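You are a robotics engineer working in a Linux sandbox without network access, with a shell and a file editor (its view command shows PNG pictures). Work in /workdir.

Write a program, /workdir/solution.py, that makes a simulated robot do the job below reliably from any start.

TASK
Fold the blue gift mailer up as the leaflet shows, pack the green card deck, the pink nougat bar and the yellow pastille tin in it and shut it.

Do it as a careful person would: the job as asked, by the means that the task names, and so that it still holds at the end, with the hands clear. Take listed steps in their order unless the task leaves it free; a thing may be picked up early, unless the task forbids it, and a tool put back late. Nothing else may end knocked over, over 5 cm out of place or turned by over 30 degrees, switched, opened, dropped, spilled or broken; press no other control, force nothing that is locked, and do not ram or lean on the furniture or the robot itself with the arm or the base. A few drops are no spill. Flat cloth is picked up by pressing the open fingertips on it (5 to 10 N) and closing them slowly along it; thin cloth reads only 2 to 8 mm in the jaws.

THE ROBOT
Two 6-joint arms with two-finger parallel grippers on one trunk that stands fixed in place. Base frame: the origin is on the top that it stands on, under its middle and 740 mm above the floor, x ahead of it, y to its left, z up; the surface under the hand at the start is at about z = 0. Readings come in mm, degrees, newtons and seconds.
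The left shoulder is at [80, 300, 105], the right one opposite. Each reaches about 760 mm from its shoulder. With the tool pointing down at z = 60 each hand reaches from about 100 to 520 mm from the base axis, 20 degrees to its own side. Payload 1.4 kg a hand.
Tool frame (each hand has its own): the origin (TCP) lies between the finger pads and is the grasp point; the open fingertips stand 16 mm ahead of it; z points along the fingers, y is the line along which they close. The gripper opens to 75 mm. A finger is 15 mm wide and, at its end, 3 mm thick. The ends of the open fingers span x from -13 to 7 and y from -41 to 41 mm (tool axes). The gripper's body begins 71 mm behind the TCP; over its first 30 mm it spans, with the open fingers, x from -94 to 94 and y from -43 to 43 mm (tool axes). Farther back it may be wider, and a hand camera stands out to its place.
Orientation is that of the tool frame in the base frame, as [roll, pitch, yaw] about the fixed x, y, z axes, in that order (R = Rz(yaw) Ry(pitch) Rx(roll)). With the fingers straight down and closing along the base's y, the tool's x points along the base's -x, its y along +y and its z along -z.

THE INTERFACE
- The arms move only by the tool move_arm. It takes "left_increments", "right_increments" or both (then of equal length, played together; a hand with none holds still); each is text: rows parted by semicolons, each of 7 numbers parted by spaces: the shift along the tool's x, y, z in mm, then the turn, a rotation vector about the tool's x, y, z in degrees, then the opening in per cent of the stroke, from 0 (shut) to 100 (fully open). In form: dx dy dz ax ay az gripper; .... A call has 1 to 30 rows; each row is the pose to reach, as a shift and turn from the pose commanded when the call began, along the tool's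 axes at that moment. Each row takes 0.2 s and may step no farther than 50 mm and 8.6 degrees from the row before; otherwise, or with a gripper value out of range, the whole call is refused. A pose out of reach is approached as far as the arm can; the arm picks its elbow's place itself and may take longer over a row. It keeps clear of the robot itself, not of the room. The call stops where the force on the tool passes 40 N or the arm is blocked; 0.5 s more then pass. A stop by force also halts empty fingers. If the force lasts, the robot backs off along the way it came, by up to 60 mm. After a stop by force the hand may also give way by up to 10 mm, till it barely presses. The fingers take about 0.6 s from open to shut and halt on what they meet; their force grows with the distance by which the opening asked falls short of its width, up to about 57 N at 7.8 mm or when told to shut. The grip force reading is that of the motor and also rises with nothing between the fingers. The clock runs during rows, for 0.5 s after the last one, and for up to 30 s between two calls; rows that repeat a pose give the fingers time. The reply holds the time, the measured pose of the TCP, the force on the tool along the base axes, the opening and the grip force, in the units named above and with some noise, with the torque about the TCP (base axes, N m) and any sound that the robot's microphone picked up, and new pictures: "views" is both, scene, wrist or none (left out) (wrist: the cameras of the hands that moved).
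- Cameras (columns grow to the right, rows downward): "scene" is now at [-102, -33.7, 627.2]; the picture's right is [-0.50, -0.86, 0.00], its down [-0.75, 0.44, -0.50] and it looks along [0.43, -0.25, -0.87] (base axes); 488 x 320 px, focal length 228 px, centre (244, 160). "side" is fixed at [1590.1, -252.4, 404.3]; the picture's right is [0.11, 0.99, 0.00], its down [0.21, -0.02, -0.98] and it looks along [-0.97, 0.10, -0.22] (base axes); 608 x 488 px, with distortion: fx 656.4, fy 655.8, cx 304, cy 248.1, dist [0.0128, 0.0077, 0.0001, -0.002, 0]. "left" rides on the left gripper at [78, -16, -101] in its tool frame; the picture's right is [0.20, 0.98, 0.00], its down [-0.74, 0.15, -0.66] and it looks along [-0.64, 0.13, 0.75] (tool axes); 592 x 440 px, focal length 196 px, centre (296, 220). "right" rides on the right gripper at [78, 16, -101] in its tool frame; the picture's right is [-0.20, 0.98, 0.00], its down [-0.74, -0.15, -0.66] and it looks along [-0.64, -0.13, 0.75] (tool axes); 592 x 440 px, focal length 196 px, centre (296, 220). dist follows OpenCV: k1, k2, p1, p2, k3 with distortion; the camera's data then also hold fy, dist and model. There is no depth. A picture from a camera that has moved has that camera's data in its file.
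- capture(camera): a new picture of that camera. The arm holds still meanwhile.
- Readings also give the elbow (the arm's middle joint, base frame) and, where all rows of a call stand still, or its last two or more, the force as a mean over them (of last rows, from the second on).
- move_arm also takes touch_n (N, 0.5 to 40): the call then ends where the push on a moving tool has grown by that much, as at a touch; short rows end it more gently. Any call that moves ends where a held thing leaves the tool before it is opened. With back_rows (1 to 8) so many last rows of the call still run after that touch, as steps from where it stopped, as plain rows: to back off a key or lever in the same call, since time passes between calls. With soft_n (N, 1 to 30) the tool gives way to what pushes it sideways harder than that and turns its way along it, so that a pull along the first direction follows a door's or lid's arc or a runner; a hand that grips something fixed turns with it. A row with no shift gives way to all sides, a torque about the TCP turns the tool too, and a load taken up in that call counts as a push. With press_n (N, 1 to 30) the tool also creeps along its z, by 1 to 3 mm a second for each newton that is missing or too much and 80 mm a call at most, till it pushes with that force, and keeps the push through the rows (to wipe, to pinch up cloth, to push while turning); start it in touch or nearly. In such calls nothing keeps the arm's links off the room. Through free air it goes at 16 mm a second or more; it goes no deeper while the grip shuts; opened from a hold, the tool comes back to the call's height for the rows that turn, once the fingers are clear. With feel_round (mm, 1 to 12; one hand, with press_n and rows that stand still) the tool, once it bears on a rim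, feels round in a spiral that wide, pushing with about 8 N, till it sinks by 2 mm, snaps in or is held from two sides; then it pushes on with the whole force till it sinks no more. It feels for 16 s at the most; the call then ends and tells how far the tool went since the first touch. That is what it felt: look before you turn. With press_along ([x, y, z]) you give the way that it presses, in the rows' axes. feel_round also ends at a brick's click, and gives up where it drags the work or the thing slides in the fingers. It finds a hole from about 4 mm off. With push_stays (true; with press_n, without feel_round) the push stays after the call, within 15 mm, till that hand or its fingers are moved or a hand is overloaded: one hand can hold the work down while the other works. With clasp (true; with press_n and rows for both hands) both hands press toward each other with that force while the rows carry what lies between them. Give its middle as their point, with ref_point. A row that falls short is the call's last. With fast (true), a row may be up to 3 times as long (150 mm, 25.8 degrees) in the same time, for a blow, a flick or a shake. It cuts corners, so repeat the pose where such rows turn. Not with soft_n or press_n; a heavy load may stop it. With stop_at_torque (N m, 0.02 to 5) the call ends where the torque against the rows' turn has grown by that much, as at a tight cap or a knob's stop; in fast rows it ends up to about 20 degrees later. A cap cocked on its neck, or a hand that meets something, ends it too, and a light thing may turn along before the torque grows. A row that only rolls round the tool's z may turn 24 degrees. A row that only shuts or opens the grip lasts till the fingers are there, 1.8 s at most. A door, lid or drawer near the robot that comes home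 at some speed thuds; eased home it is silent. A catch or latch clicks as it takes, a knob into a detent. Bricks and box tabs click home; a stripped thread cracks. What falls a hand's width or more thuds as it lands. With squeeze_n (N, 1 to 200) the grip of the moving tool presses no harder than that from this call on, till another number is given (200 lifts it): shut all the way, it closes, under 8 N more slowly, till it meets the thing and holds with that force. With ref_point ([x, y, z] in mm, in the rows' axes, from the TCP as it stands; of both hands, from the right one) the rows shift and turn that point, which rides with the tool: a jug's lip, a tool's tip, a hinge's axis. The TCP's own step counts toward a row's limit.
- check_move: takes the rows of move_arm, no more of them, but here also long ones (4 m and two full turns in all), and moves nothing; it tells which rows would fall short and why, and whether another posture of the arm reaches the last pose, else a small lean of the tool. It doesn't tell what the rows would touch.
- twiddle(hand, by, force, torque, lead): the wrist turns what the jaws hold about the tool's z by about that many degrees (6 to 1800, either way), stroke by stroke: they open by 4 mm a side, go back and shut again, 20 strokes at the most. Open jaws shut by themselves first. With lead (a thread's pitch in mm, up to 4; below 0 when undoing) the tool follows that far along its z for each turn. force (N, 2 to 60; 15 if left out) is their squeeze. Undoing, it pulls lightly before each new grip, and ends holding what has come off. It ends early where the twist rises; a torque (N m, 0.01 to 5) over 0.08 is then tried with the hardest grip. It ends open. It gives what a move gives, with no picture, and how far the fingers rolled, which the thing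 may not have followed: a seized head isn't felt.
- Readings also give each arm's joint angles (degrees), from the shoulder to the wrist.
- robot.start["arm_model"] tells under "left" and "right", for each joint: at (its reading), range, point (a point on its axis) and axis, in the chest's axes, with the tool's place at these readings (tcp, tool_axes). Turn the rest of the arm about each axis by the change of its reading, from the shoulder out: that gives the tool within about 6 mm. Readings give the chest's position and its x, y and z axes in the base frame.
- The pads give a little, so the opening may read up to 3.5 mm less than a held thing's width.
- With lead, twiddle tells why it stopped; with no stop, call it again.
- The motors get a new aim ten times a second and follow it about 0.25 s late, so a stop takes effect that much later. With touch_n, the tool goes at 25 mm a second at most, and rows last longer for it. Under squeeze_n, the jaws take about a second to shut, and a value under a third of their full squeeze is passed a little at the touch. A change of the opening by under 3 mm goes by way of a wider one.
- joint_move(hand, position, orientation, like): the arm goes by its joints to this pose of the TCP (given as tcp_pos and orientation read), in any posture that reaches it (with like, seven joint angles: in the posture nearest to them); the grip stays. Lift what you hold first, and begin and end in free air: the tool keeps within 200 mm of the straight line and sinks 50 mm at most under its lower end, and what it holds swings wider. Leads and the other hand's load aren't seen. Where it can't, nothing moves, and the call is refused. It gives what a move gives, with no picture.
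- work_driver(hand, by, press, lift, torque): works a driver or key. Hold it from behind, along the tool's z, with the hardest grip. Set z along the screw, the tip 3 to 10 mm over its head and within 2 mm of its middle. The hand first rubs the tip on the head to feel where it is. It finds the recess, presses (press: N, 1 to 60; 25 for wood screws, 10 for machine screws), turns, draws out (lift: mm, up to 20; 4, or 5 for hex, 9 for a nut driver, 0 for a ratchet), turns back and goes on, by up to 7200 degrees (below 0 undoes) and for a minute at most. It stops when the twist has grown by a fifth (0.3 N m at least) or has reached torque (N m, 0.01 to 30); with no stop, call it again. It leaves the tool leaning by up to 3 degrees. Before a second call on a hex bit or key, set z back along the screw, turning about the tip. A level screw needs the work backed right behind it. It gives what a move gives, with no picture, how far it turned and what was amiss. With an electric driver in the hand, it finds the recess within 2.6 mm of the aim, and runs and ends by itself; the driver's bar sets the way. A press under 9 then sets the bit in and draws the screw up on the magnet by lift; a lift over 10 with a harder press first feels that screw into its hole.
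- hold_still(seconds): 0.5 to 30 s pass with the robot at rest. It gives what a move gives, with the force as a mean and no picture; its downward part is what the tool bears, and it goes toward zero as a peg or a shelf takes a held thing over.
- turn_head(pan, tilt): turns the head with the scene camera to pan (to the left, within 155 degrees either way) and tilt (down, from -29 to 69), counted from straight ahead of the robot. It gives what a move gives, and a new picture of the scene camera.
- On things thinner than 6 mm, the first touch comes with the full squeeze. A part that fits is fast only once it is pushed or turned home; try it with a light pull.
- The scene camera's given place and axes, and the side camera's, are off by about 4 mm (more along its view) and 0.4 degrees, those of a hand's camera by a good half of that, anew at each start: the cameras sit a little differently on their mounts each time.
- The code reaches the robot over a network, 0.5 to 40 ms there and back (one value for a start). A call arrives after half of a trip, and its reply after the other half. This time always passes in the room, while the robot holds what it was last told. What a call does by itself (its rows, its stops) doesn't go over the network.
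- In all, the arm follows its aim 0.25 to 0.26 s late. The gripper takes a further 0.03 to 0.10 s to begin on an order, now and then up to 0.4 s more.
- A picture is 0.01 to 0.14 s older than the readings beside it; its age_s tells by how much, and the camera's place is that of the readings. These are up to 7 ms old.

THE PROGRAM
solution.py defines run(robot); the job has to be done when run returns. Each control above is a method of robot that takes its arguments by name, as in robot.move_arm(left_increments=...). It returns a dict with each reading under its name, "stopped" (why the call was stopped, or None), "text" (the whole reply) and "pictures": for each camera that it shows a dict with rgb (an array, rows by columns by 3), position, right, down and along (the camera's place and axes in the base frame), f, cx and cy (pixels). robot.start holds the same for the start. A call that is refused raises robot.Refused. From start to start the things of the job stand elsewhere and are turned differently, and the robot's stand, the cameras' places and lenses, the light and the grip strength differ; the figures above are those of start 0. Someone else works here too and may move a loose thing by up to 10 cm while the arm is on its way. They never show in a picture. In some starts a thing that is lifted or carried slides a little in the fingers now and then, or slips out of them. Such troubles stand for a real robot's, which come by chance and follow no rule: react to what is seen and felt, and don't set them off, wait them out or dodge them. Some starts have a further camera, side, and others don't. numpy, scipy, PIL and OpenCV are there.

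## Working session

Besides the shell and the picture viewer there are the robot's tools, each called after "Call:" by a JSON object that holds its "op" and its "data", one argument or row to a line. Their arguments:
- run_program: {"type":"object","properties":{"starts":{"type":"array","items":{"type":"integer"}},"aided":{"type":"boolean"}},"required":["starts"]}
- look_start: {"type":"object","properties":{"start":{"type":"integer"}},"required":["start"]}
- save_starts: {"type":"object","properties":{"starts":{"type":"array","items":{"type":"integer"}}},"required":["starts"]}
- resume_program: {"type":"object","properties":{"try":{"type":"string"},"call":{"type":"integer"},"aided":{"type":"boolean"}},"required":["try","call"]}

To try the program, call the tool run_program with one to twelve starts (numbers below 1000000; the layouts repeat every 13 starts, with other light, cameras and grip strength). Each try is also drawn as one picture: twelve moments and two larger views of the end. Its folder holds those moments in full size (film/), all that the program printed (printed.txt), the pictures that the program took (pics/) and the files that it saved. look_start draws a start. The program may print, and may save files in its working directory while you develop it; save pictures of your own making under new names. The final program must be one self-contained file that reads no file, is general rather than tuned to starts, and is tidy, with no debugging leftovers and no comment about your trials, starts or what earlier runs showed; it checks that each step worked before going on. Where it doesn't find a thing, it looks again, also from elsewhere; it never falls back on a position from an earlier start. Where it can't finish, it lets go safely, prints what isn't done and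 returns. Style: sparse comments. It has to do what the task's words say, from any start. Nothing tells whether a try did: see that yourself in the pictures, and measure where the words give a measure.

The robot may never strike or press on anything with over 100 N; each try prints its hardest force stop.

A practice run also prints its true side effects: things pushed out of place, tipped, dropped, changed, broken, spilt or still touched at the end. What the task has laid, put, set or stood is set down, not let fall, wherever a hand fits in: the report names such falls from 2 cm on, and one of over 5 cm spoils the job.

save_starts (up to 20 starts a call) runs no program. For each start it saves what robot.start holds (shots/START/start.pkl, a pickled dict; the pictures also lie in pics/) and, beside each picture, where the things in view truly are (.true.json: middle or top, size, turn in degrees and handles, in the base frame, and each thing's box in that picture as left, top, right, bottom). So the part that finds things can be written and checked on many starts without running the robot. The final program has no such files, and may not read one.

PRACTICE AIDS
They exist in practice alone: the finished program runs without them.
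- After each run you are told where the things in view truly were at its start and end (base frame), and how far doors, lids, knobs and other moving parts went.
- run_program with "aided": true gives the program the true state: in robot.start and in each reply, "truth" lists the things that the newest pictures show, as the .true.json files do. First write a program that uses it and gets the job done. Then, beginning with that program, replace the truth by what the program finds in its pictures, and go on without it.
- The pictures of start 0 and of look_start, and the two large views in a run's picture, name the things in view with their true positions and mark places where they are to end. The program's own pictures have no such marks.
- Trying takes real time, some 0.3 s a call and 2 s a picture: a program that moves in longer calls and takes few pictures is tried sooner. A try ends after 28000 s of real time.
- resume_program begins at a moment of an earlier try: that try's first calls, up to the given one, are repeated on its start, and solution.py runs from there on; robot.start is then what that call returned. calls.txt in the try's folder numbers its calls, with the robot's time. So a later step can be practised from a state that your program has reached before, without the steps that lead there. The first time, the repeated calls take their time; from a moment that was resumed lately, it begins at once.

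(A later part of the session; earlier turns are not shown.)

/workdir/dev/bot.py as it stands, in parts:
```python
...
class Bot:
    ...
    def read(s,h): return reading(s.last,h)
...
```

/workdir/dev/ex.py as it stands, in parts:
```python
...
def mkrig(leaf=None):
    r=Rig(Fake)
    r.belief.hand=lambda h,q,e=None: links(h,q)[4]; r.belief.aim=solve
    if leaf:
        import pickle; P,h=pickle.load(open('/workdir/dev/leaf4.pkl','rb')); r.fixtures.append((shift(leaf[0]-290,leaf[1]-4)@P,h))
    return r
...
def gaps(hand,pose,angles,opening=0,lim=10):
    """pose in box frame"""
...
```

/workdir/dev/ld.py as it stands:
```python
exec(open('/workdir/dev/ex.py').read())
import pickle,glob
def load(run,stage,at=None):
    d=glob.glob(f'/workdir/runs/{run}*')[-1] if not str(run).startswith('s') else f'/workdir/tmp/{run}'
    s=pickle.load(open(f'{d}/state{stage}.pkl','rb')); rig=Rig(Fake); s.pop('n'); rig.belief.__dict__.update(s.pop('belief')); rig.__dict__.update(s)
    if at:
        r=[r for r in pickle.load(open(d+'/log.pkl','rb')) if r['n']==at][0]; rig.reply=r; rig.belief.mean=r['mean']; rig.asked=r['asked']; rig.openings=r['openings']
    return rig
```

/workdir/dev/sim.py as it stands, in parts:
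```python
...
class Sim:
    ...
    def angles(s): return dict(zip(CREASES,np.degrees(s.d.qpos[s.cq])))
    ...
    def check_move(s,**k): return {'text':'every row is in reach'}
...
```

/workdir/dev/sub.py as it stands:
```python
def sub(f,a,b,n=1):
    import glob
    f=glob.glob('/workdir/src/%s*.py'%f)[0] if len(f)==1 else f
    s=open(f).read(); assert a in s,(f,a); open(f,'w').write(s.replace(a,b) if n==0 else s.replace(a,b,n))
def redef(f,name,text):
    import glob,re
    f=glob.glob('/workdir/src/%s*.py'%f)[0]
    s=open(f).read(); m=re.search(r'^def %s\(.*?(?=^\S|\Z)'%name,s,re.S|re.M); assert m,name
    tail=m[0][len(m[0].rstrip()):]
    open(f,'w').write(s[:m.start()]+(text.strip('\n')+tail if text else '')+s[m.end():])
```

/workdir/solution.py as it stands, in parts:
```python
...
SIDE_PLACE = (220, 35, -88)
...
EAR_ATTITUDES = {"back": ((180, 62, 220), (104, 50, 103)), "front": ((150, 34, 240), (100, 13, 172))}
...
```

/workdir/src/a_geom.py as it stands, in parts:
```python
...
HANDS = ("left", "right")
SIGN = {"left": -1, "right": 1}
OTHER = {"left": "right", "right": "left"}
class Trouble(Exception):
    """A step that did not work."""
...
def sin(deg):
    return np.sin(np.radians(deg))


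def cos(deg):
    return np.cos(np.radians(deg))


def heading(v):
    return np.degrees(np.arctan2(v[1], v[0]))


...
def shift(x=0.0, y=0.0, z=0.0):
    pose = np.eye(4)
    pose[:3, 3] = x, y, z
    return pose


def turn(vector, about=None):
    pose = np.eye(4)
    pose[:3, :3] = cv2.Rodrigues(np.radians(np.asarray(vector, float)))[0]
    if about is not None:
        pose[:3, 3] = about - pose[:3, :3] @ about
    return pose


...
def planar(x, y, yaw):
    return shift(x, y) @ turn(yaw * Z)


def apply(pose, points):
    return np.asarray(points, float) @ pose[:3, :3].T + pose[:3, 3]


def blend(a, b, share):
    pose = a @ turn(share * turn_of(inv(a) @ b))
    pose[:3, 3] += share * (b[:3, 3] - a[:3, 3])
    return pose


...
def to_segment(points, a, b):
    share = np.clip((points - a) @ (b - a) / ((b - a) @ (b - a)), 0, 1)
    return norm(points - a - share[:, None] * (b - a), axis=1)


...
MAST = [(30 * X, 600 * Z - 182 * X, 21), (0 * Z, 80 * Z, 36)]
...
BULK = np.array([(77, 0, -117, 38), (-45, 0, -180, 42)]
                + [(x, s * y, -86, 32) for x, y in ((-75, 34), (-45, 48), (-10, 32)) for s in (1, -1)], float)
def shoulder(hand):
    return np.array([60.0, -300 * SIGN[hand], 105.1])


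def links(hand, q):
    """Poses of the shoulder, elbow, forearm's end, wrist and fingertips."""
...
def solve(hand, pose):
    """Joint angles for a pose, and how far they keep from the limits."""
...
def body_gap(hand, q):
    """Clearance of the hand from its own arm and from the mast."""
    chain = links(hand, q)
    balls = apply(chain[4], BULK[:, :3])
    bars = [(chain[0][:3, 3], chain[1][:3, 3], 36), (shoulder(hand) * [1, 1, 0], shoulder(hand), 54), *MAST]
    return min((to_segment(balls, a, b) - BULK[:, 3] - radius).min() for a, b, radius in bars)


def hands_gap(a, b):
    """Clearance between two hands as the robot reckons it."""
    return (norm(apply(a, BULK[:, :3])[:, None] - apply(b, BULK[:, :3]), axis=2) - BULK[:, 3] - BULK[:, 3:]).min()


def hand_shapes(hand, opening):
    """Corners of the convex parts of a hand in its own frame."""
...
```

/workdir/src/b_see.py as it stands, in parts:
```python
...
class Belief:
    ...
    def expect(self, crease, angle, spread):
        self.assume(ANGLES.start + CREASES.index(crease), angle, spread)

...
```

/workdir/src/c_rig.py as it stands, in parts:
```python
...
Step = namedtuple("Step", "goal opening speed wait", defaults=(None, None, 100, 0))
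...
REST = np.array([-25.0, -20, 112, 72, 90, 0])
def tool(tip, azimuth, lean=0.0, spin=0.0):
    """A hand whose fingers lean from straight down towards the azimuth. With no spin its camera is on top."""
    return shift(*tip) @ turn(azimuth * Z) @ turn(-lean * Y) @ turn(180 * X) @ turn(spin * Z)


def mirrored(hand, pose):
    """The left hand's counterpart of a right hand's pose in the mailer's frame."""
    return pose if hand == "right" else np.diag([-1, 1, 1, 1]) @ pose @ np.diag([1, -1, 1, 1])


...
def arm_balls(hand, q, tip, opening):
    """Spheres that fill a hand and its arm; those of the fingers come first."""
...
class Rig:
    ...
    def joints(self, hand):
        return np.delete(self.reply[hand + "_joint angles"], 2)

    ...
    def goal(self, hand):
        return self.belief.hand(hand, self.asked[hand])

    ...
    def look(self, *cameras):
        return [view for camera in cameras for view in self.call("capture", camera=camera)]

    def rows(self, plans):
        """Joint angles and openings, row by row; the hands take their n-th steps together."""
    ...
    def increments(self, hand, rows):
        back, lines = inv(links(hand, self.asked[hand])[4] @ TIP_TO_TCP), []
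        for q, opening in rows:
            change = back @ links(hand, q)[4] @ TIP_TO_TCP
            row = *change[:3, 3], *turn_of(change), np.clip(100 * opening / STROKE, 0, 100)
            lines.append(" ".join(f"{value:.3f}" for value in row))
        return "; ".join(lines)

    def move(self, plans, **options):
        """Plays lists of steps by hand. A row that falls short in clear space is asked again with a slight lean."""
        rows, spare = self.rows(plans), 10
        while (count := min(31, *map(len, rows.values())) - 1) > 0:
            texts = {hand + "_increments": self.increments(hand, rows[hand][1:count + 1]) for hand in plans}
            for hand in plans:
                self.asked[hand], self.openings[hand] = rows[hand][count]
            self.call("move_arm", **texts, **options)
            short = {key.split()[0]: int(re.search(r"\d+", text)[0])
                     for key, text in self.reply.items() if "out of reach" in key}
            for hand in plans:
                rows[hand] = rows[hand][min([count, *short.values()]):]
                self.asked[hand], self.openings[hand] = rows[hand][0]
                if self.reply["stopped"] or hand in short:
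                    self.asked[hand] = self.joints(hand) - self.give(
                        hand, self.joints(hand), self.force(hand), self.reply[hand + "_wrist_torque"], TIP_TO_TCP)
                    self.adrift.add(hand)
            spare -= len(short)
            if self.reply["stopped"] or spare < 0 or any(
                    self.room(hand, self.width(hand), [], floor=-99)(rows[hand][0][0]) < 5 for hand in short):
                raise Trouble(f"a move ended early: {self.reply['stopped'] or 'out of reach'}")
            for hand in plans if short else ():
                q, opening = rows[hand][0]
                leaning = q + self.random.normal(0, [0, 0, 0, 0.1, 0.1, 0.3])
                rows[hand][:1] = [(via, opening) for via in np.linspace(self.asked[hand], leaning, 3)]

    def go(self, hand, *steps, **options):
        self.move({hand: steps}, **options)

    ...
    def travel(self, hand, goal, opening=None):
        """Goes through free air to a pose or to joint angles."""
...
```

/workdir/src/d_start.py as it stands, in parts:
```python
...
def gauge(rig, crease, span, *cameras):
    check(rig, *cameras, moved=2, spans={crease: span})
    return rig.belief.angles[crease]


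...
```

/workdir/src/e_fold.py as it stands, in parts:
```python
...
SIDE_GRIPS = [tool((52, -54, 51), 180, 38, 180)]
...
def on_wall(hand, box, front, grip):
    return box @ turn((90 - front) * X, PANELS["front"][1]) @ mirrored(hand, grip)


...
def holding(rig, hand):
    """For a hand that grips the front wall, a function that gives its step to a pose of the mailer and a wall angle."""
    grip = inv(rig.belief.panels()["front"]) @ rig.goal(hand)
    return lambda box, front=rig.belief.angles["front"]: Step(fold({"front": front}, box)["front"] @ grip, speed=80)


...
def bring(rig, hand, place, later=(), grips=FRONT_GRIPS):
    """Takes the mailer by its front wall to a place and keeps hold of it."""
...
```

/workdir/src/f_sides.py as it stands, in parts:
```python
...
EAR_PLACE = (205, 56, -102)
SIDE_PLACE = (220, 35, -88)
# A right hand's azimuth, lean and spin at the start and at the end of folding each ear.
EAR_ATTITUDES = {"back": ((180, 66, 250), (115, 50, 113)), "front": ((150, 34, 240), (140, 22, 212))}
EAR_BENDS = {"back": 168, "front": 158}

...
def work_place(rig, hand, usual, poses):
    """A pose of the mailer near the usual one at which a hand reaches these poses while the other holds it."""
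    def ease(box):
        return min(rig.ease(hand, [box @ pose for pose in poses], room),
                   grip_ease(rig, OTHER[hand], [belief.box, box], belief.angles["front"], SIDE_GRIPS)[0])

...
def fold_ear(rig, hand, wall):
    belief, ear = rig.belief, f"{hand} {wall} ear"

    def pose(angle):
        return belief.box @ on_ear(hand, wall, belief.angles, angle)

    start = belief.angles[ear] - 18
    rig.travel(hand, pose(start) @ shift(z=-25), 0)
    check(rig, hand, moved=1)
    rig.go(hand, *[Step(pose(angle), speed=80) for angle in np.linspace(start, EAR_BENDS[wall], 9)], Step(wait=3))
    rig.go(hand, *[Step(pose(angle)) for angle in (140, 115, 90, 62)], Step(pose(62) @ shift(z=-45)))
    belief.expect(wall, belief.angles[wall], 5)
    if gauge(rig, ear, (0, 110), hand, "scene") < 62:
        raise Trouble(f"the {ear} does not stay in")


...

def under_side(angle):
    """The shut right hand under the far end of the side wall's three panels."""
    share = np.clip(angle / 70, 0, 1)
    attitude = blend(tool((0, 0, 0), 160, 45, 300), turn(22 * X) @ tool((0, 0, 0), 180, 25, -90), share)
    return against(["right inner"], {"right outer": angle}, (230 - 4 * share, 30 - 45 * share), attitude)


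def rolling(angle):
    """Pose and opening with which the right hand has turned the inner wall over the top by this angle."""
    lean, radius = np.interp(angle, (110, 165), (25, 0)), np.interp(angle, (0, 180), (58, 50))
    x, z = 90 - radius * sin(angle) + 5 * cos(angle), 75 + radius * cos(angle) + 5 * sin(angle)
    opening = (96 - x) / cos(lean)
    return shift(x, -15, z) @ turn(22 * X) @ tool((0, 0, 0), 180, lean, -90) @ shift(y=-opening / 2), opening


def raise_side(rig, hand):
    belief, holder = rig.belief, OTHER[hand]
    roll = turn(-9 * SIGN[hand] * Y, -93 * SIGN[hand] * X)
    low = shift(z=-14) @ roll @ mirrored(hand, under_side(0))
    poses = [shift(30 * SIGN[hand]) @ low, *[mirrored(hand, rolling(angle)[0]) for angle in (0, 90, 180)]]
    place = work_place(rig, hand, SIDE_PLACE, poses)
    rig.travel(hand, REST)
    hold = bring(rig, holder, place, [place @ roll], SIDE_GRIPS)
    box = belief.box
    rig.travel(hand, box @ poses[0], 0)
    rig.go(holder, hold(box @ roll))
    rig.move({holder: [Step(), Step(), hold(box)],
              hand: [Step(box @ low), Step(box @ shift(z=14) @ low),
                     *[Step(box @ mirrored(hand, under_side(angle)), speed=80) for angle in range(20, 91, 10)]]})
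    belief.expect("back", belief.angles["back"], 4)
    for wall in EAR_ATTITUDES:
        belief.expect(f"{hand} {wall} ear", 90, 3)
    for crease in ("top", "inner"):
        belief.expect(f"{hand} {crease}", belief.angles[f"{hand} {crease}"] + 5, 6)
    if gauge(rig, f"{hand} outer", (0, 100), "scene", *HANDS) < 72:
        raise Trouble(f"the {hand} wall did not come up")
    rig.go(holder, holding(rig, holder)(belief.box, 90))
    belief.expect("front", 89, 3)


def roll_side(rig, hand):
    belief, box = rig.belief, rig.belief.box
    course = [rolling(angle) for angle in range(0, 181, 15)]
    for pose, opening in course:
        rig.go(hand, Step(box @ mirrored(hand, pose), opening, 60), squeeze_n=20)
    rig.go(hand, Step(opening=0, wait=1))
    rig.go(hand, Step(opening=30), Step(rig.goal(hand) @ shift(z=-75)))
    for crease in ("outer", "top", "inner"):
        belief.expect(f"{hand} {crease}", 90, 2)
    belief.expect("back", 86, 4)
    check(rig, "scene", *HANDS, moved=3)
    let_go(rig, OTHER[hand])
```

```bash
cd /workdir && python - <<'E'
exec(open('dev/sub.py').read())
redef('f','under_side','''
def jaws_at(x, z, lean, opening):
    """Pose and opening of the right hand at the side wall, from the place of its inner fingertip."""
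    return tool((x, -15, z), 180, lean, -90) @ turn(SLANT * Y) @ shift(y=-opening / 2), opening


def lifting(angle):
    """The right hand bearing the side wall's three panels at this angle; it opens as they come up."""
    x, _, z = apply(turn(-angle * Y, 93 * X), (216, 0, np.interp(angle, (0, 40), (-18, -2))))
    return jaws_at(x, z, 65, np.interp(angle, (30, 70), (0, 72)))
''')
redef('f','rolling','''
def rolling(angle):
    """The right hand turning the inner wall over the top by this angle while it backs the outer wall."""
    radius = np.interp(angle, (25, 110), (52, 57))
    x, z = 88 - radius * sin(angle) + 3 * cos(angle), 77 + radius * cos(angle) + 3 * sin(angle)
    across = 94 - x, max(0, z - 58)
    return jaws_at(x, z, heading(across), norm(across))


def side_steps(hand, box, course):
    return [Step(box @ mirrored(hand, pose), opening, 70) for pose, opening in course]
''')
redef('f','raise_side','''
def raise_side(rig, hand):
    belief, holder = rig.belief, OTHER[hand]
    roll = turn(-9 * SIGN[hand] * Y, -93 * SIGN[hand] * X)
    entry = [jaws_at(x, z, 65, 0) for x, z in ((268, 32), (255, 17), (218, 17), (214, 32))]
    course = [*map(lifting, range(30, 91, 10)), rolling(25)]
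    poses = [mirrored(hand, pose) for pose, _ in (entry[0], *map(rolling, (25, 110, 180)))]
    place = work_place(rig, hand, SIDE_PLACE, poses)
    rig.travel(hand, REST)
    hold = bring(rig, holder, place, [place @ roll], SIDE_GRIPS)
    box = belief.box
    rig.travel(hand, box @ poses[0], 0)
    rig.go(holder, hold(box @ roll))
    rig.go(hand, *side_steps(hand, box, entry[1:]))
    rig.move({holder: [hold(box)], hand: side_steps(hand, box, course)})
    belief.expect("back", belief.angles["back"], 4)
    for wall in EAR_ATTITUDES:
        belief.expect(f"{hand} {wall} ear", 90, 3)
    for crease in ("top", "inner"):
        belief.expect(f"{hand} {crease}", 15, 6)
    if gauge(rig, f"{hand} outer", (0, 100), "scene", *HANDS) < 72:
        raise Trouble(f"the {hand} wall did not come up")
    rig.go(holder, holding(rig, holder)(belief.box, 90))
    belief.expect("front", 89, 3)
''')
sub('f','''    course = [rolling(angle) for angle in range(0, 181, 15)]
    for pose, opening in course:
        rig.go(hand, Step(box @ mirrored(hand, pose), opening, 60), squeeze_n=20)
''','''    for step in side_steps(hand, box, map(rolling, range(30, 181, 15))):
        rig.go(hand, step, squeeze_n=20)
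''')
sub('f','EAR_BENDS =','SLANT = -22\nEAR_BENDS =')
E
cat > tmp/q.py <<'E'
exec(open('/workdir/dev/ld.py').read())
rig=mkrig(); print(turn(22*X)@tool((0,0,0),180,0,-90), jaws_at(0,0,0,0)[0])
C=[(jaws_at(268,32,65,0),0,0),(jaws_at(218,17,65,0),0,0)]+[(lifting(a),a,0) for a in(30,50,70,90)]+[(rolling(a),90,a) for a in(25,60,90,110,145,180)]
for (P,o),a,b in C:
    A={'front':90,'back':80,'right outer':a,'right top':b/2,'right inner':b/2,**{f'{h} {w} ear':90 for h in HANDS for w in EAR_ATTITUDES}}
    print(a,b,int(o),[int(rig.ease('right',[planar(*p)@P])) for p in((220,35,-88),(220,0,-88),(240,20,-75),(210,40,-100))],'z%d'%apply(P,np.vstack(hand_shapes('right',o)))[:,2].min(),int(hands_gap(P,on_wall('left',np.eye(4),90,SIDE_GRIPS[0]))),gaps('right',P,A,o))
E
python tmp/q.py
```

```text
[[-0.  -1.   0.   0. ]
 [-0.9  0.   0.4  0. ]
 [-0.4  0.  -0.9  0. ]
 [ 0.   0.   0.   1. ]] [[ -0.   -1.    0.    0. ]
 [ -0.9   0.    0.4 -15. ]
 [ -0.4   0.   -0.9   0. ]
 [  0.    0.    0.    1. ]]
0 0 0 [-94, -57, 46, -87] z23 318 {}
0 0 0 [-66, -99, 43, -81] z8 273 {'fin-ri': 10}
30 0 0 [-43, -90, 42, -74] z47 250 {'fin-ri': -1}
50 0 36 [-6, -64, 42, -48] z58 226 {'fin-ri': 0}
70 0 72 [15, -17, 45, -19] z47 197 {'fin-ri': -1}
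90 0 72 [14, 17, 50, 3] z55 155 {'fin-ri': -2}
90 25 71 [7, 6, 38, -2] z55 131 {'fin-rfe': 1, 'fin-ro': -1, 'fin-ri': -1}
90 60 70 [52, 47, 69, 48] z55 83 {'fin-rfe': 1, 'fin-ro': -1, 'fin-ri': -2}
90 90 65 [92, 82, 96, 47] z55 33 {'fin-rfe': 1, 'fin-ro': 0, 'fin-rt': 5, 'fin-ri': 0}
90 110 60 [71, 73, 84, 39] z56 3 {'fin-rfe': 2, 'fin-ro': 0, 'fin-rt': 0, 'fin-ri': -1}
90 145 41 [69, 82, 94, 9] z30 17 {'fin-rfe': 2, 'heel-rfe': 6, 'fin-ro': -1, 'heel-ro': 5, 'fin-rt': 0, 'heel-rt': 3, 'fin-ri': 1, 'heel-ri': 6}
90 180 9 [79, 88, 99, 3] z18 36 {'fin-front': 8, 'heel-front': 8, 'fin-rfe': 2, 'heel-rfe': 2, 'fin-rbe': 7, 'fin-ro': -1, 'heel-ro': -1, 'fin-rt': 0, 'heel-rt': 0, 'fin-ri': 0, 'heel-ri': 0}
```

```bash
cd /workdir && python - <<'E'
exec(open('dev/sub.py').read())
sub('f','tool((x, -15, z), 180, lean, -90) @ turn(SLANT * Y)','tool((x, -10, z), 180, lean, -90) @ turn((0.4 * lean - 22) * Y)')
sub('f','SLANT = -22\n','')
sub('f','max(0, z - 58)','max(z - 58, np.interp(angle, (110, 150), (10, 0)))')
E
python tmp/q.py | cut -c1-60;  ./rs 3 6 7 moves=1; ./so 3 6 100 170 | grep -v '^ *m .* 0$'
```

```text
[[-0.  -1.   0.   0. ]
 [-0.9  0.   0.4  0. ]
 [-0.4  0.  -0.9  0. ]
 [ 0.   0.   0.   1. ]] [[ -0.   -1.    0.    0. ]
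 [ -0.9   0.    0.4 -10. ]
 [ -0.4   0.   -0.9   0. ]
 [  0.    0.    0.    1. ]]
0 0 0 [27, 14, -5, -139] z23 313 {}
0 0 0 [5, 15, 19, -112] z8 267 {}
30 0 0 [4, -3, 11, -82] z48 246 {'fin-ri': -1}
50 0 36 [18, -7, 13, -33] z58 224 {'fin-ri': 0}
70 0 72 [45, 11, 27, 25] z48 195 {'fin-ri': 0}
90 0 72 [49, 45, 47, 26] z56 155 {'heel-rw': 3, 'fin-ri': 0}
90 25 71 [45, 38, 37, 23] z56 132 {'fin-rfe': 2, 'heel-rw': 
90 60 70 [76, 72, 95, 59] z56 85 {'heel-lid': 5, 'palm-lid':
90 90 65 [95, 91, 92, 90] z56 37 {'fin-rfe': 2, 'fin-ro': 0,
90 110 61 [85, 85, 91, 57] z48 18 {'fin-rfe': 2, 'fin-ro': 0
90 145 41 [82, 86, 96, 20] z28 20 {'fin-rfe': 2, 'heel-rfe':
90 180 9 [87, 89, 100, 12] z18 37 {'fin-rfe': 2, 'heel-rfe':
failed
== 6 raise the right wall
> raise_side right call 160 t297
 > work_place right (220,35,-88) ([268. -10. 32. -86.],[81. -10. 92. -85.],[64. -10. 55. -93.]) call 160 t297
 < work_place [215. 24. 0. -89.]
 m 161 t300 r d[0 0 0] F[-1 2 -1] o0.0 | 206 27 2 -102 0 F71 B70 lfe88 lbe85 rfe86 rbe83
 > bring left [215. 24. 0. -89.] ([215. 25. 15. -89.]) ([52. -54. 51. 0.]) call 161 t300
 fit 163 l 0.94 box [204.8 26.6 -101.2] t0 l[1.2 -1.1 0.8] F 71/71 B 71/70 lfe 89/88 lbe 86/85 rfe 87/86 rbe 82/83
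 fit 167 sl 0.97 box [215.5 23.7 -88.6] t0 l[1.6 -0.5 0.7] F 71/70 B 71/70 lfe 89/88 lbe 86/85 rfe 87/85 rbe 82/82
 hits {'Lfin-front': 12}
 m 169 t309 l d[0 -1 2] F[-1 2 5] o2.7 | 217 25 16 -89 9 lo9
 m 170 t311 r d[0 0 -1] F[2 -1 -1] o0.0 | 218 26 16 -89 9
 m 171 t315 l d[1 -1 1] F[-5 1 6] o2.7 r d[1 -1 0] F[0 -1 0] o72.0 | 218 25 2 -88 0 lo4 rfe91 rbe91 ro90 rt22 ri5
 fit 174 slr 0.98 box [216.5 24.1 -88.3] t0 l[1.4 -0.6 0.5] r[-1.1 2.2 -1.1] F 71/71 B 70/70 lfe 89/88 lbe 86/85 lo 0/4 rfe 90/91 rbe 90/91 ro 90/90 rt 14/22 ri 14/5
 hits {'Lfin-front': 15, 'Rfin-right inner': 9}
 m 175 t316 l d[1 -1 1] F[2 4 -1] o2.7 | 218 25 2 -89 0 F90
 hits {'Lfin-front': 9, 'Rfin-right inner': 2, 'Rfin-right outer': 4}
== done 6 call 175 t316 cpu4
== 7 roll the right wall
> roll_side right call 175 t316
 m 176 t317 r d[0 0 1] F[-2 -2 0] o72.1 | 218 25 2 -89 0 rt27
 m 177 t318 r d[0 0 0] F[-3 -1 2] o72.0 | 217 25 2 -89 0 rt40
 m 178 t319 r d[0 0 0] F[-1 -1 0] o70.8 | 217 25 2 -89 0 rbe94 rt54
 m 179 t320 r d[0 0 1] F[-1 -1 1] o68.7 | 217 25 2 -89 0 rt59 ri15
 m 180 t322 r d[1 -1 0] F[0 -1 -1] o65.8 | 217 26 2 -89 0 rbe92 ro88 ri31
 m 181 t323 r d[1 -2 0] F[-2 -1 0] o62.5 | 217 26 2 -89 0 rfe90 rbe89 rt61 ri47
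 m 182 t324 r d[1 -1 1] F[1 -3 -1] o57.5 | 217 26 2 -89 0 rt59 ri64
 m 183 t324 r d[1 0 1] F[-1 1 2] o48.7 | 217 26 2 -89 0 rt55 ri82
 m 184 t325 r d[2 1 3] F[0 -1 4] o37.4 | 217 27 2 -88 0 rt47 ri104
 m 185 t326 r d[2 4 7] F[-3 -4 21] o24.8 | 217 28 2 -88 0 rt44 ri117
 m 186 t327 r d[2 10 9] F[-5 0 25] o21.7 | 217 28 2 -88 0 rt47
 m 187 t328 r d[1 10 9] F[-2 1 29] o21.5 | 215 29 3 -88 1
 m 188 t330 r d[7 -6 -2] F[5 -2 -10] o31.1 | 201 -4 37 -93 15 F91 lo9 lt2 li2 rt39 ri114
 fit 191 slr 0.38 box [217. 19.7 -84.6] t15 l[16.8 -10.1 0.8] r[19.9 -28.4 -0.5] F 90/91 B 77/69 lfe 89/88 lbe 86/85 lo 0/9 rfe 90/90 rbe 90/89 ro 90/89 rt 90/39 ri 90/11
 fit 191 slr 0.21 box [239.8 10.8 -76.3] t15 l[-6. -21.3 0.8] r[-0.4 -59.3 -0.4] F 90/91 B 73/69 lfe 89/88 lbe 86/85 lo 0/9 rfe 90/90 rbe 90/89 ro 89/89 rt 90/39 ri 90/11
 fit 191 slr 0.48 box [217.1 14.3 -84.5] t15 l[10.5 -9.5 0.8] r[13.8 -28. -0.6] F 91/91 B 65/69 lfe 88/88 lbe 86/85 lo 0/9 rfe 90/90 rbe 90/89 ro 88/89 rt 90/39 ri 90/114
FAILED ['run:66', '<lambda>:12', 'roll_side:120', 'check:65'] Trouble('the mailer is not as it should be')
end t329.8 {'Lfin-front': 13, 'Rfin-right inner': 29, 'Rfin-right outer': 37} box [216.5 24.1 -88.3] t15 l[25.5 -12.7 0.8] r[26.9 -21.8 -0.4] F 89/91 B 86/69 lfe 89/88 lb
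items ([423.8, 389.2, 8.0], -0.4, 0) ([229.0, -412.0, 8.0], 85.0, 0) ([37.3, -471.1, 8.0], -0.4, 0)
```

```bash
cd /workdir && sed -i 's/(0.4 \* lean - 22)/(0.25 * lean - 22)/; s/SIDE_PLACE = (220, 35, -88)/SIDE_PLACE = (230, 25, -80)/' src/f_sides.py && python tmp/q.py | tail -12 | cut -c1-80; python - <<'E'
exec(open('dev/sub.py').read())
sub('f','for pose, _ in (entry[0], *map(rolling, (25, 110, 180)))]','for pose, _ in (entry[0], course[0], *map(rolling, (25, 110, 180)))]')
sub('f','    rig.go(hand, Step(opening=30), Step(rig.goal(hand) @ shift(z=-75)))','    rig.look("scene", *HANDS)\n    rig.go(hand, Step(opening=50, wait=0.6), Step(rig.goal(hand) @ shift(z=-75)))')
E
./mk 4 7 035_start3 moves=1
```

```text
0 0 0 [-15, 24, 11, -157] z26 317 {}
0 0 0 [-31, -29, 42, -89] z11 271 {}
30 0 0 [-23, -36, 35, -58] z50 250 {'fin-ri': -1}
50 0 36 [0, -30, 41, -12] z58 228 {'fin-ri': 0}
70 0 72 [39, -5, 46, 14] z48 199 {'fin-ri': 0}
90 0 72 [42, 49, 46, 14] z56 157 {'fin-ri': -1}
90 25 71 [35, 39, 38, 9] z56 133 {'fin-rfe': 2, 'heel-rw': 2, 'palm-rw': 6, 'fin
90 60 70 [66, 62, 92, 54] z56 85 {'fin-rfe': 1, 'heel-rw': 7, 'palm-rw': 7, 'fin
90 90 65 [98, 88, 98, 78] z56 36 {'fin-rfe': 2, 'fin-ro': 0, 'fin-rt': 5, 'fin-r
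90 110 61 [86, 86, 93, 50] z48 17 {'fin-rfe': 2, 'fin-ro': 0, 'fin-rt': 3, 'fin-
90 145 41 [81, 86, 96, 19] z28 20 {'fin-rfe': 2, 'heel-rfe': 6, 'fin-rbe': 6, 'f
90 180 9 [87, 89, 100, 12] z18 37 {'fin-rfe': 2, 'heel-rfe': 2, 'fin-rbe': 2, 'f
resume at call 140
```

Call:
{"op": "resume_program", "data": {
  "try": "035_start3",
  "call": 140,
  "aided": true
}}

```text
start 3: the program ran to its end; ended at 338 s after 43 calls; force stops 0; side effects: gift box front is still touched; gift box right back ear is still touched; picture: runs/039_start3/film.png
truly, at the start (base frame, mm): blue gift mailer middle [184.0, 52.0, 2.0], turned -112.0 degrees; green card deck middle [422.0, 190.0, 8.0], turned 55.0 degrees; blue gift mailer inside top [188.0, 50.0, 3.0], turned -112.0 degrees; pink nougat bar middle [229.0, -412.0, 8.0], turned 85.0 degrees; yellow pastille tin middle [254.0, -214.0, 8.0], turned 125.0 degrees; mailer leaflet middle [428.0, -342.0, 133.0], turned -94.0 degrees; blue gift mailer left inner wall middle [262.0, 246.0, 2.0], turned to 0.0 degrees (shut 90.0, open 0.0); blue gift mailer left wall top middle [248.0, 209.0, 2.0], turned to 0.0 degrees (shut 90.0, open 0.0); blue gift mailer right lid wing middle [309.0, -116.0, 2.0], turned to 0.0 degrees (shut 90.0, open 0.0); blue gift mailer left back ear middle [309.0, 124.0, 2.0], turned to 0.0 degrees (shut 90.0, open 0.0); blue gift mailer left outer wall middle [233.0, 172.0, 2.0], turned to -0.0 degrees (shut 90.0, open 0.0); blue gift mailer left lid wing middle [391.0, 86.0, 2.0], turned to 0.0 degrees (shut 90.0, open 0.0); blue gift mailer right back ear middle [224.0, -87.0, 2.0], turned to 0.0 degrees (shut 90.0, open 0.0); blue gift mailer right inner wall middle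 [106.0, -142.0, 2.0], turned to 0.0 degrees (shut 90.0, open 0.0); blue gift mailer right wall top middle [121.0, -106.0, 2.0], turned to 0.0 degrees (shut 90.0, open 0.0); blue gift mailer left front ear middle [144.0, 191.0, 2.0], turned to -0.0 degrees (shut 90.0, open 0.0)
truly, at the end (base frame, mm): blue gift mailer middle [210.0, 31.0, 2.0], turned -103.0 degrees; green card deck middle [424.0, 365.0, 8.0], turned 120.0 degrees; blue gift mailer inside top [214.0, 30.0, 3.0], turned -103.0 degrees; pink nougat bar middle [229.0, -412.0, 8.0], turned 85.0 degrees; yellow pastille tin middle [73.0, -467.0, 8.0], turned 0.0 degrees; blue gift mailer right back ear middle [256.0, -49.0, 37.0], turned to 155.7 degrees (shut 90.0, open 0.0); blue gift mailer left front ear middle [193.0, 128.0, 41.0], turned to 87.9 degrees (shut 90.0, open 0.0); blue gift mailer front wall middle [150.0, 45.0, 37.0], turned to 77.8 degrees (shut 90.0, open 0.0); blue gift mailer back wall middle [281.0, 15.0, 33.0], turned to 59.2 degrees (shut 90.0, open 0.0); blue gift mailer right outer wall middle [181.0, -96.0, 2.0], turned to 0.2 degrees (shut 90.0, open 0.0); blue gift mailer right lid wing middle [300.0, -101.0, 109.0], turned to 0.8 degrees (shut 90.0, open 0.0); blue gift mailer left outer wall middle [239.0, 158.0, 2.0], turned to 0.3 degrees (shut 90.0, open 0.0); blue gift mailer right front ear middle [124.0, -66.0, 36.0], turned to -0.6 degrees (shut 90.0, open 0.0); blue gift mailer lid middle [325.0, 5.0, 110.0], turned to 0.4 degrees (shut 90.0, open 0.0); blue gift mailer left back ear middle [280.0, 107.0, 44.0], turned to 89.4 degrees (shut 90.0, open 0.0); blue gift mailer right inner wall middle [163.0, -173.0, 2.0], turned to 0.4 degrees (shut 90.0, open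 0.0)
truly, parts that move: blue gift mailer left inner wall turns from 90 (shut) to 0 (open) degrees: 0 at the start, 0 to 0.1 on the way, 0.1 at the end; blue gift mailer left wall top turns from 90 (shut) to 0 (open) degrees: 0 at the start, -0.1 to 0 on the way, -0.1 at the end; blue gift mailer right lid wing turns from 90 (shut) to 0 (open) degrees: 0 at the start, 0 to 0.8 on the way, 0.8 at the end; blue gift mailer left back ear turns from 90 (shut) to 0 (open) degrees: 0 at the start, 0 to 157.6 on the way, 89.4 at the end; blue gift mailer left outer wall turns from 90 (shut) to 0 (open) degrees: -0 at the start, -0 to 0.4 on the way, 0.3 at the end; blue gift mailer left lid wing turns from 90 (shut) to 0 (open) degrees: 0 at the start, 0 to 1.4 on the way, 1.3 at the end; blue gift mailer right back ear turns from 90 (shut) to 0 (open) degrees: 0 at the start, 0 to 155.7 on the way, 155.7 at the end; blue gift mailer right inner wall turns from 90 (shut) to 0 (open) degrees: 0 at the start, 0 to 0.4 on the way, 0.4 at the end
failed
```

```bash
cd /workdir && ./so 039 4 100 190 | grep -v '^ *m .* 0$'
```

```text
== 4 fold the left ears in
> fold_ears left call 140 t251
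 m 141 t254 l d[0 0 0] F[2 1 1] o0.0 | 224 18 2 -85 0 F76 B72
 > work_place left (205,56,-102) .. call 141 t254
 < work_place [213. -51. 0. -83.]
 > bring right [213. -51. 0. -83.] call 141 t254
 fit 143 r 0.98 box [222.9 23.3 -84.8] err [-1.1 5.3 0.2] z2 t0 F 77/76 B 73/72
 m 145 t265 r d[0 0 2] F[0 0 0] o2.6 | 211 -55 2 -83 1
 fit 147 sr 0.86 box [215.1 -50.3 -83.1] err [4.1 4.7 -0.1] z2 t1 F 77/76 B 73/71
 > fold_ear left back call 147 t265
 m 148 t268 l d[1 2 1] F[1 0 0] o0.0 | 211 -55 2 -83 1
 fit 149 l 0.98 box [214.9 -52.2 -82.4] err [3.9 2.8 0.6] z2 t1 F 77/76 B 72/71
 m 150 t275 l d[0 5 -2] F[0 3 0] o0.0 | 210 -58 2 -84 0 B69 lbe122
 m 151 t281 l d[-1 3 0] F[0 2 0] o0.0 | 210 -58 2 -84 0 B58 lbe158
 m 152 t286 l d[-1 0 1] F[0 0 -1] o0.0 | 210 -58 2 -84 0 lbe90
 fit 154 ls 0.82 box [213.8 -53.2 -82.7] err [3.8 4.8 1.3] z2 t0 F 77/77 B 58/58 lbe 84/90
 > fold_ear left front call 154 t286
 fit 156 l 0.76 box [213.2 -53.3 -82.8] err [3.2 4.7 1.2] z2 t0 F 76/77 B 58/58 lbe 84/90
 fit 157 ls 0.76 box [211.6 -54.2 -83.1] err [1.6 3.8 0.9] z2 t0 F 76/77 B 58/58 lbe 84/90
 fit 157 ls 0.79 box [211.7 -54. -83.1] err [1.7 4. 0.9] z2 t0 F 76/77 B 58/58 lbe 84/90
 m 158 t298 l d[1 6 -1] F[0 3 0] o0.0 | 215 -60 2 -85 0 lfe156
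 m 159 t300 l d[-2 0 -1] F[0 1 -1] o0.0 | 213 -59 2 -84 0 lfe88
 fit 161 ls 0.91 box [214.2 -54.7 -83.8] err [1.2 4.3 0.2] z2 t0 F 79/76 B 58/58 lfe 96/88 lbe 84/90
== done 4 call 162 t302 cpu4
== 5 fold the right ears in
> fold_ears right call 162 t302
 > work_place right (205,56,-102) .. call 163 t306
 < work_place [207. 37. 0. -103.]
 > bring left [207. 37. 0. -103.] call 163 t306
 fit 165 l 0.91 box [213.1 -52.8 -83.4] err [0.1 6.2 0.6] z2 t0 F 79/76 B 58/59 lfe 96/88 lbe 85/90
 fit 169 sl 0.86 box [208.5 36.3 -102.9] err [0.5 7.3 1.1] z2 t0 F 83/78 B 58/59 lfe 95/88 lbe 86/90
 > fold_ear right back call 169 t316
 fit 171 r 0.97 box [208.5 34.6 -103.1] err [1.5 5.6 0.9] z2 t0 F 81/78 B 58/59 lfe 95/88 lbe 86/90
 m 172 t327 r d[0 -5 -2] F[-1 -4 -2] o0.0 | 209 31 2 -103 0 B68 rbe125
 !! 173 right row 8 (row 8: meet the other arm; short by 5.0 mm and 6.0 degrees)
 m 173 t329 r d[-5 -3 2] F[-1 -2 0] o0.0 | 210 31 2 -103 0 B59 rbe156
 !! 174 right row 1 (row 1: meet the other arm; short by 3.0 mm and 3.0 degrees)
 !! 175 right row 2 (row 2: meet the other arm; short by 3.0 mm and 3.0 degrees)
 !! 176 right row 2 (row 2: meet the other arm; short by 4.0 mm and 4.0 degrees)
 !! 177 right row 2 (row 2: meet the other arm; short by 5.0 mm and 4.0 degrees)
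 !! 178 right row 2 (row 2: meet the other arm; short by 6.0 mm and 4.0 degrees)
 !! 179 right row 2 (row 2: meet the other arm; short by 4.0 mm and 3.0 degrees)
 !! 180 right row 2 (row 2: meet the other arm; short by 4.0 mm and 3.0 degrees)
 !! 181 right row 2 (row 2: meet the other arm; short by 4.0 mm and 3.0 degrees)
 !! 182 right row 2 (row 2: meet the other arm; short by 5.0 mm and 3.0 degrees)
 !! 183 right row 2 (row 2: meet the other arm; short by 5.0 mm and 3.0 degrees)
FAILED ['run:1782', '<lambda>:1702', 'fold_ears:1629', 'fold_ear:1616', 'go:811', 'move:804'] Trouble('a move ended early: out of reach')
end t338.1 {} box [208.5 34.6 -103.1] err [-1.5 3.6 -0.1] z2 t0 F 81/78 B 58/59 lfe 95/88 lbe 86/89 rbe -0/156
items ([424.0, 365.0, 8.0], 120.0, 0) ([229.0, -412.0, 8.0], 85.0, 0) ([73.0, -467.0, 8.0], 0.0, 0)
```

```bash
cd /workdir && cat > tmp/q3.py <<'E'
exec(open('/workdir/dev/ld.py').read())
import sys
r=pickle.load(open(glob.glob(f'runs/{sys.argv[1]}*/log.pkl')[0],'rb'))[-1]
Q={h:np.delete(r[h+'_joint angles'],2) for h in HANDS}; P={h:links(h,Q[h])[4] for h in HANDS}
print(hands_gap(*P.values()),Q)
B={h:arm_balls(h,Q[h],P[h],0) for h in HANDS}
D=norm(B['left'][:,None,:3]-B['right'][None,:,:3],axis=2)-B['left'][:,None,3]-B['right'][None,:,3]
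for k in np.argsort(D.ravel())[:5]:
    i,j=np.unravel_index(k,D.shape); print(i,j,D[i,j].round(),apply(inv(P['left']),B['left'][i,:3]),apply(inv(P['right']),B['right'][j,:3]))
E
python tmp/q3.py 039; python - <<'E'
exec(open('dev/sub.py').read())
sub('f','{"back": 168, "front": 158}','{"back": 158, "front": 152}')
sub('f','''    rig.go(hand, *[Step(pose(angle), speed=80) for angle in np.linspace(start, EAR_BENDS[wall], 9)], Step(wait=3))
''','''    with contextlib.suppress(Trouble):
        rig.go(hand, *[Step(pose(angle), speed=80) for angle in np.linspace(start, EAR_BENDS[wall], 9)], Step(wait=3))
''')
sub('c','self.rows(plans), 10','self.rows(plans), 5')
E
./mk 4 7 035_start3 moves=1
```

```text
49.46851893894218 {'left': array([ 57.1, -41.8, 150.1,  33.7,  69. , -41.3]), 'right': array([ 74.8,   3.3, 132.8,  19.9, 133.3, -15.7])}
3 24 59.0 [-20.   3. -31.] [-79.  26. -95.]
6 24 61.0 [-39.   6. -51.] [-79.  26. -95.]
1 24 62.0 [ -4.   2. -16.] [-79.  26. -95.]
14 24 62.0 [-20.  -3. -31.] [-79.  26. -95.]
12 24 64.0 [ -4.  -2. -16.] [-79.  26. -95.]
resume at call 140
```

Call:
{"op": "resume_program", "data": {
  "try": "035_start3",
  "call": 140,
  "aided": true
}}

```text
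start 3: the program ran to its end; ended at 343 s after 39 calls; force stops 0; side effects: gift box front is still touched; picture: runs/040_start3/film.png
truly, at the start (base frame, mm): blue gift mailer middle [184.0, 52.0, 2.0], turned -112.0 degrees; green card deck middle [422.0, 190.0, 8.0], turned 55.0 degrees; blue gift mailer inside top [188.0, 50.0, 3.0], turned -112.0 degrees; pink nougat bar middle [229.0, -412.0, 8.0], turned 85.0 degrees; yellow pastille tin middle [254.0, -214.0, 8.0], turned 125.0 degrees; mailer leaflet middle [428.0, -342.0, 133.0], turned -94.0 degrees; blue gift mailer left inner wall middle [262.0, 246.0, 2.0], turned to 0.0 degrees (shut 90.0, open 0.0); blue gift mailer left wall top middle [248.0, 209.0, 2.0], turned to 0.0 degrees (shut 90.0, open 0.0); blue gift mailer right lid wing middle [309.0, -116.0, 2.0], turned to 0.0 degrees (shut 90.0, open 0.0); blue gift mailer left back ear middle [309.0, 124.0, 2.0], turned to 0.0 degrees (shut 90.0, open 0.0); blue gift mailer left outer wall middle [233.0, 172.0, 2.0], turned to -0.0 degrees (shut 90.0, open 0.0); blue gift mailer left lid wing middle [391.0, 86.0, 2.0], turned to 0.0 degrees (shut 90.0, open 0.0); blue gift mailer right back ear middle [224.0, -87.0, 2.0], turned to 0.0 degrees (shut 90.0, open 0.0); blue gift mailer right inner wall middle [106.0, -142.0, 2.0], turned to 0.0 degrees (shut 90.0, open 0.0); blue gift mailer right wall top middle [121.0, -106.0, 2.0], turned to 0.0 degrees (shut 90.0, open 0.0); blue gift mailer left front ear middle [144.0, 191.0, 2.0], turned to -0.0 degrees (shut 90.0, open 0.0)
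truly, at the end (base frame, mm): blue gift mailer middle [203.0, 27.0, 2.0], turned -101.0 degrees; green card deck middle [424.0, 365.0, 8.0], turned 120.0 degrees; blue gift mailer inside top [207.0, 26.0, 3.0], turned -101.0 degrees; pink nougat bar middle [229.0, -412.0, 8.0], turned 85.0 degrees; yellow pastille tin middle [73.0, -467.0, 8.0], turned 0.0 degrees; blue gift mailer right back ear middle [236.0, -72.0, 44.0], turned to 86.8 degrees (shut 90.0, open 0.0); blue gift mailer left front ear middle [183.0, 125.0, 41.0], turned to 84.6 degrees (shut 90.0, open 0.0); blue gift mailer right outer wall middle [178.0, -101.0, 2.0], turned to 0.3 degrees (shut 90.0, open 0.0); blue gift mailer front wall middle [142.0, 39.0, 37.0], turned to 77.8 degrees (shut 90.0, open 0.0); blue gift mailer right wall top middle [171.0, -140.0, 2.0], turned to -0.4 degrees (shut 90.0, open 0.0); blue gift mailer right front ear middle [121.0, -73.0, 36.0], turned to -0.6 degrees (shut 90.0, open 0.0); blue gift mailer right inner wall middle [163.0, -178.0, 2.0], turned to 0.4 degrees (shut 90.0, open 0.0); blue gift mailer right lid wing middle [298.0, -102.0, 109.0], turned to 0.8 degrees (shut 90.0, open 0.0); blue gift mailer left outer wall middle [227.0, 155.0, 2.0], turned to 0.5 degrees (shut 90.0, open 0.0); blue gift mailer left back ear middle [271.0, 108.0, 44.0], turned to 85.1 degrees (shut 90.0, open 0.0); blue gift mailer back wall middle [274.0, 13.0, 33.0], turned to 58.8 degrees (shut 90.0, open 0.0)
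truly, parts that move: blue gift mailer left inner wall turns from 90 (shut) to 0 (open) degrees: 0 at the start, 0 to 0.1 on the way, 0.1 at the end; blue gift mailer left wall top turns from 90 (shut) to 0 (open) degrees: 0 at the start, -0.1 to 0 on the way, -0.1 at the end; blue gift mailer right lid wing turns from 90 (shut) to 0 (open) degrees: 0 at the start, 0 to 0.8 on the way, 0.8 at the end; blue gift mailer left back ear turns from 90 (shut) to 0 (open) degrees: 0 at the start, 0 to 150.3 on the way, 85.1 at the end; blue gift mailer left outer wall turns from 90 (shut) to 0 (open) degrees: -0 at the start, -0 to 0.5 on the way, 0.5 at the end; blue gift mailer left lid wing turns from 90 (shut) to 0 (open) degrees: 0 at the start, 0 to 1.4 on the way, 1.3 at the end; blue gift mailer right back ear turns from 90 (shut) to 0 (open) degrees: 0 at the start, 0 to 153 on the way, 86.8 at the end; blue gift mailer right inner wall turns from 90 (shut) to 0 (open) degrees: 0 at the start, 0 to 0.4 on the way, 0.4 at the end
failed
```

```bash
cd /workdir && ./so 040 5 100 190 | grep -v '^ *m .* 0$'
```

```text
== 5 fold the right ears in
> fold_ears right call 162 t303
 > work_place right (205,56,-102) .. call 163 t308
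 < work_place [201. 32. 0. -101.]
 > bring left [201. 32. 0. -101.] call 163 t308
 fit 165 l 0.95 box [213.5 -52.9 -83.6] err [0.5 6.1 0.4] z2 t0 F 78/76 B 61/61 lfe 92/85 lbe 85/85
 fit 169 sl 0.87 box [202.4 31.6 -100.8] err [1.4 6.6 1.2] z2 t0 F 81/78 B 61/61 lfe 91/85 lbe 87/85
 > fold_ear right back call 169 t318
 fit 171 r 0.97 box [202.3 29.4 -101. ] err [1.3 4.4 1. ] z2 t0 F 79/78 B 61/61 lfe 90/85 lbe 87/85
 m 172 t328 r d[0 -4 -1] F[0 -4 0] o0.0 | 203 27 2 -101 0 B67 rbe113
 m 173 t334 r d[0 -2 -1] F[0 -2 1] o0.0 | 203 27 2 -101 0 B59 rbe153
 !! 174 right row 21 (row 21: meet the robot's body; short by 8.0 mm and 0.0 degrees)
 m 174 t338 r d[20 27 -19] F[0 0 -1] o0.0 | 203 27 2 -101 0 rbe87
 !! 175 right row 1 (row 1: meet the robot's body; short by 4.0 mm and 0.0 degrees)
 !! 176 right row 2 (row 2: meet the robot's body; short by 5.0 mm and 0.0 degrees)
 !! 177 right row 2 (row 2: meet the robot's body; short by 5.0 mm and 1.0 degrees)
 !! 178 right row 2 (row 2: meet the robot's body; short by 5.0 mm and 1.0 degrees)
 !! 179 right row 2 (row 2: meet the robot's body; short by 5.0 mm and 1.0 degrees)
FAILED ['run:1783', '<lambda>:1703', 'fold_ears:1630', 'fold_ear:1618', 'go:811', 'move:804'] Trouble('a move ended early: out of reach')
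end t342.7 {} box [202.3 29.4 -101. ] err [-0.7 2.4 0. ] z2 t0 F 79/78 B 61/59 lfe 90/85 lbe 87/85 rbe -0/87
items ([424.0, 365.0, 8.0], 120.0, 0) ([229.0, -412.0, 8.0], 85.0, 0) ([73.0, -467.0, 8.0], 0.0, 0)
```

```bash
cd /workdir && cat >> tmp/q3.py <<'E'
q=Q['right']; chain=links('right',q); balls=apply(chain[4],BULK[:,:3])
print(body_gap('right',q),[(to_segment(balls,a,b)-BULK[:,3]-r).round() for a,b,r in [(chain[0][:3,3],chain[1][:3,3],36),(shoulder('right')*[1,1,0],shoulder('right'),54),*MAST]])
E
python tmp/q3.py 040 | sed -n '1p;$p'; cat > dev/x_wall.py <<'E'


def probe_wall(rig):
    import pickle
    rng, D, h = np.random.default_rng(1), [], "right"
    here, wall = links(h, rig.asked[h])[4], links(h, np.array([74.8, 3.3, 132.8, 19.9, 133.3, -15.7]))[4]
    for k in range(120):
        end = blend(here, wall, 1.6) @ shift(*rng.normal(0, 14, 3)) @ turn(rng.normal(0, 12, 3), np.array([-45, 0, -90]))
        sol = [solve(h, blend(here, end, s)) for s in np.linspace(0, 1, 31)[1:]]
        if min(m for _, m in sol) < 1: continue
        r = rig.robot.check_move(right_increments=rig.increments(h, [(q, 0) for q, _ in sol]))
        D.append((rig.joints("left"), [q for q, _ in sol], r["text"]))
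    pickle.dump(D, open("probe.pkl", "wb"))
STAGES = [("probe", probe_wall)] * 9
E
./mk 5 5 039_start3 at=172 x=dev/x_wall.py
```

```text
139.52785090041866 {'left': array([ 63.6, -41.6, 150.6,  31.2,  74.4, -34.1]), 'right': array([ 40.1, -44.7, 166.8,   3. ,  79. ,   9.1])}
26.66914495705943 [array([ 46.,  55., 149., 146., 133., 129., 110., 107.]), array([ 27.,  55., 150., 148., 134., 130., 111., 107.]), array([169., 217., 191., 248., 163., 245., 160., 216.]), array([165., 204., 177., 236., 150., 237., 150., 211.])]
resume at call 172
```

Call:
{"op": "resume_program", "data": {
  "try": "039_start3",
  "call": 172,
  "aided": true
}}

```text
start 3: the program ran to its end; ended at 329 s after 118 calls; force stops 0; side effects: gift box front is still touched; gift box right back ear is still touched; picture: runs/041_start3/film.png
truly, at the start (base frame, mm): blue gift mailer middle [184.0, 52.0, 2.0], turned -112.0 degrees; green card deck middle [422.0, 190.0, 8.0], turned 55.0 degrees; blue gift mailer inside top [188.0, 50.0, 3.0], turned -112.0 degrees; pink nougat bar middle [229.0, -412.0, 8.0], turned 85.0 degrees; yellow pastille tin middle [254.0, -214.0, 8.0], turned 125.0 degrees; mailer leaflet middle [428.0, -342.0, 133.0], turned -94.0 degrees; blue gift mailer left inner wall middle [262.0, 246.0, 2.0], turned to 0.0 degrees (shut 90.0, open 0.0); blue gift mailer left wall top middle [248.0, 209.0, 2.0], turned to 0.0 degrees (shut 90.0, open 0.0); blue gift mailer right lid wing middle [309.0, -116.0, 2.0], turned to 0.0 degrees (shut 90.0, open 0.0); blue gift mailer left back ear middle [309.0, 124.0, 2.0], turned to 0.0 degrees (shut 90.0, open 0.0); blue gift mailer left outer wall middle [233.0, 172.0, 2.0], turned to -0.0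 degrees (shut 90.0, open 0.0); blue gift mailer left lid wing middle [391.0, 86.0, 2.0], turned to 0.0 degrees (shut 90.0, open 0.0); blue gift mailer right back ear middle [224.0, -87.0, 2.0], turned to 0.0 degrees (shut 90.0, open 0.0); blue gift mailer right inner wall middle [106.0, -142.0, 2.0], turned to 0.0 degrees (shut 90.0, open 0.0); blue gift mailer right wall top middle [121.0, -106.0, 2.0], turned to 0.0 degrees (shut 90.0, open 0.0); blue gift mailer left front ear middle [144.0, 191.0, 2.0], turned to -0.0 degrees (shut 90.0, open 0.0)
truly, at the end (base frame, mm): blue gift mailer middle [209.0, 31.0, 2.0], turned -103.0 degrees; green card deck middle [424.0, 365.0, 8.0], turned 120.0 degrees; blue gift mailer inside top [213.0, 30.0, 3.0], turned -103.0 degrees; pink nougat bar middle [229.0, -412.0, 8.0], turned 85.0 degrees; yellow pastille tin middle [73.0, -467.0, 8.0], turned 0.0 degrees; blue gift mailer right back ear middle [240.0, -55.0, 42.0], turned to 124.5 degrees (shut 90.0, open 0.0); blue gift mailer left front ear middle [193.0, 128.0, 41.0], turned to 87.9 degrees (shut 90.0, open 0.0); blue gift mailer front wall middle [149.0, 45.0, 37.0], turned to 77.8 degrees (shut 90.0, open 0.0); blue gift mailer right outer wall middle [180.0, -96.0, 2.0], turned to 0.2 degrees (shut 90.0, open 0.0); blue gift mailer back wall middle [275.0, 15.0, 36.0], turned to 67.6 degrees (shut 90.0, open 0.0); blue gift mailer right lid wing middle [283.0, -98.0, 118.0], turned to 0.8 degrees (shut 90.0, open 0.0); blue gift mailer right front ear middle [123.0, -66.0, 36.0], turned to -0.6 degrees (shut 90.0, open 0.0); blue gift mailer right wall top middle [171.0, -135.0, 2.0], turned to -0.4 degrees (shut 90.0, open 0.0); blue gift mailer left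 outer wall middle [238.0, 157.0, 2.0], turned to 0.4 degrees (shut 90.0, open 0.0); blue gift mailer left back ear middle [273.0, 108.0, 43.0], turned to 89.4 degrees (shut 90.0, open 0.0); blue gift mailer lid middle [308.0, 8.0, 118.0], turned to 0.4 degrees (shut 90.0, open 0.0)
truly, parts that move: blue gift mailer left inner wall turns from 90 (shut) to 0 (open) degrees: 0 at the start, 0 to 0.1 on the way, 0.1 at the end; blue gift mailer left wall top turns from 90 (shut) to 0 (open) degrees: 0 at the start, -0.1 to 0 on the way, -0.1 at the end; blue gift mailer right lid wing turns from 90 (shut) to 0 (open) degrees: 0 at the start, 0 to 0.8 on the way, 0.8 at the end; blue gift mailer left back ear turns from 90 (shut) to 0 (open) degrees: 0 at the start, 0 to 157.6 on the way, 89.4 at the end; blue gift mailer left outer wall turns from 90 (shut) to 0 (open) degrees: -0 at the start, -0 to 0.4 on the way, 0.4 at the end; blue gift mailer left lid wing turns from 90 (shut) to 0 (open) degrees: 0 at the start, 0 to 1.4 on the way, 1.3 at the end; blue gift mailer right back ear turns from 90 (shut) to 0 (open) degrees: 0 at the start, 0 to 124.7 on the way, 124.5 at the end; blue gift mailer right inner wall turns from 90 (shut) to 0 (open) degrees: 0 at the start, 0 to 0.4 on the way, 0.4 at the end
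```

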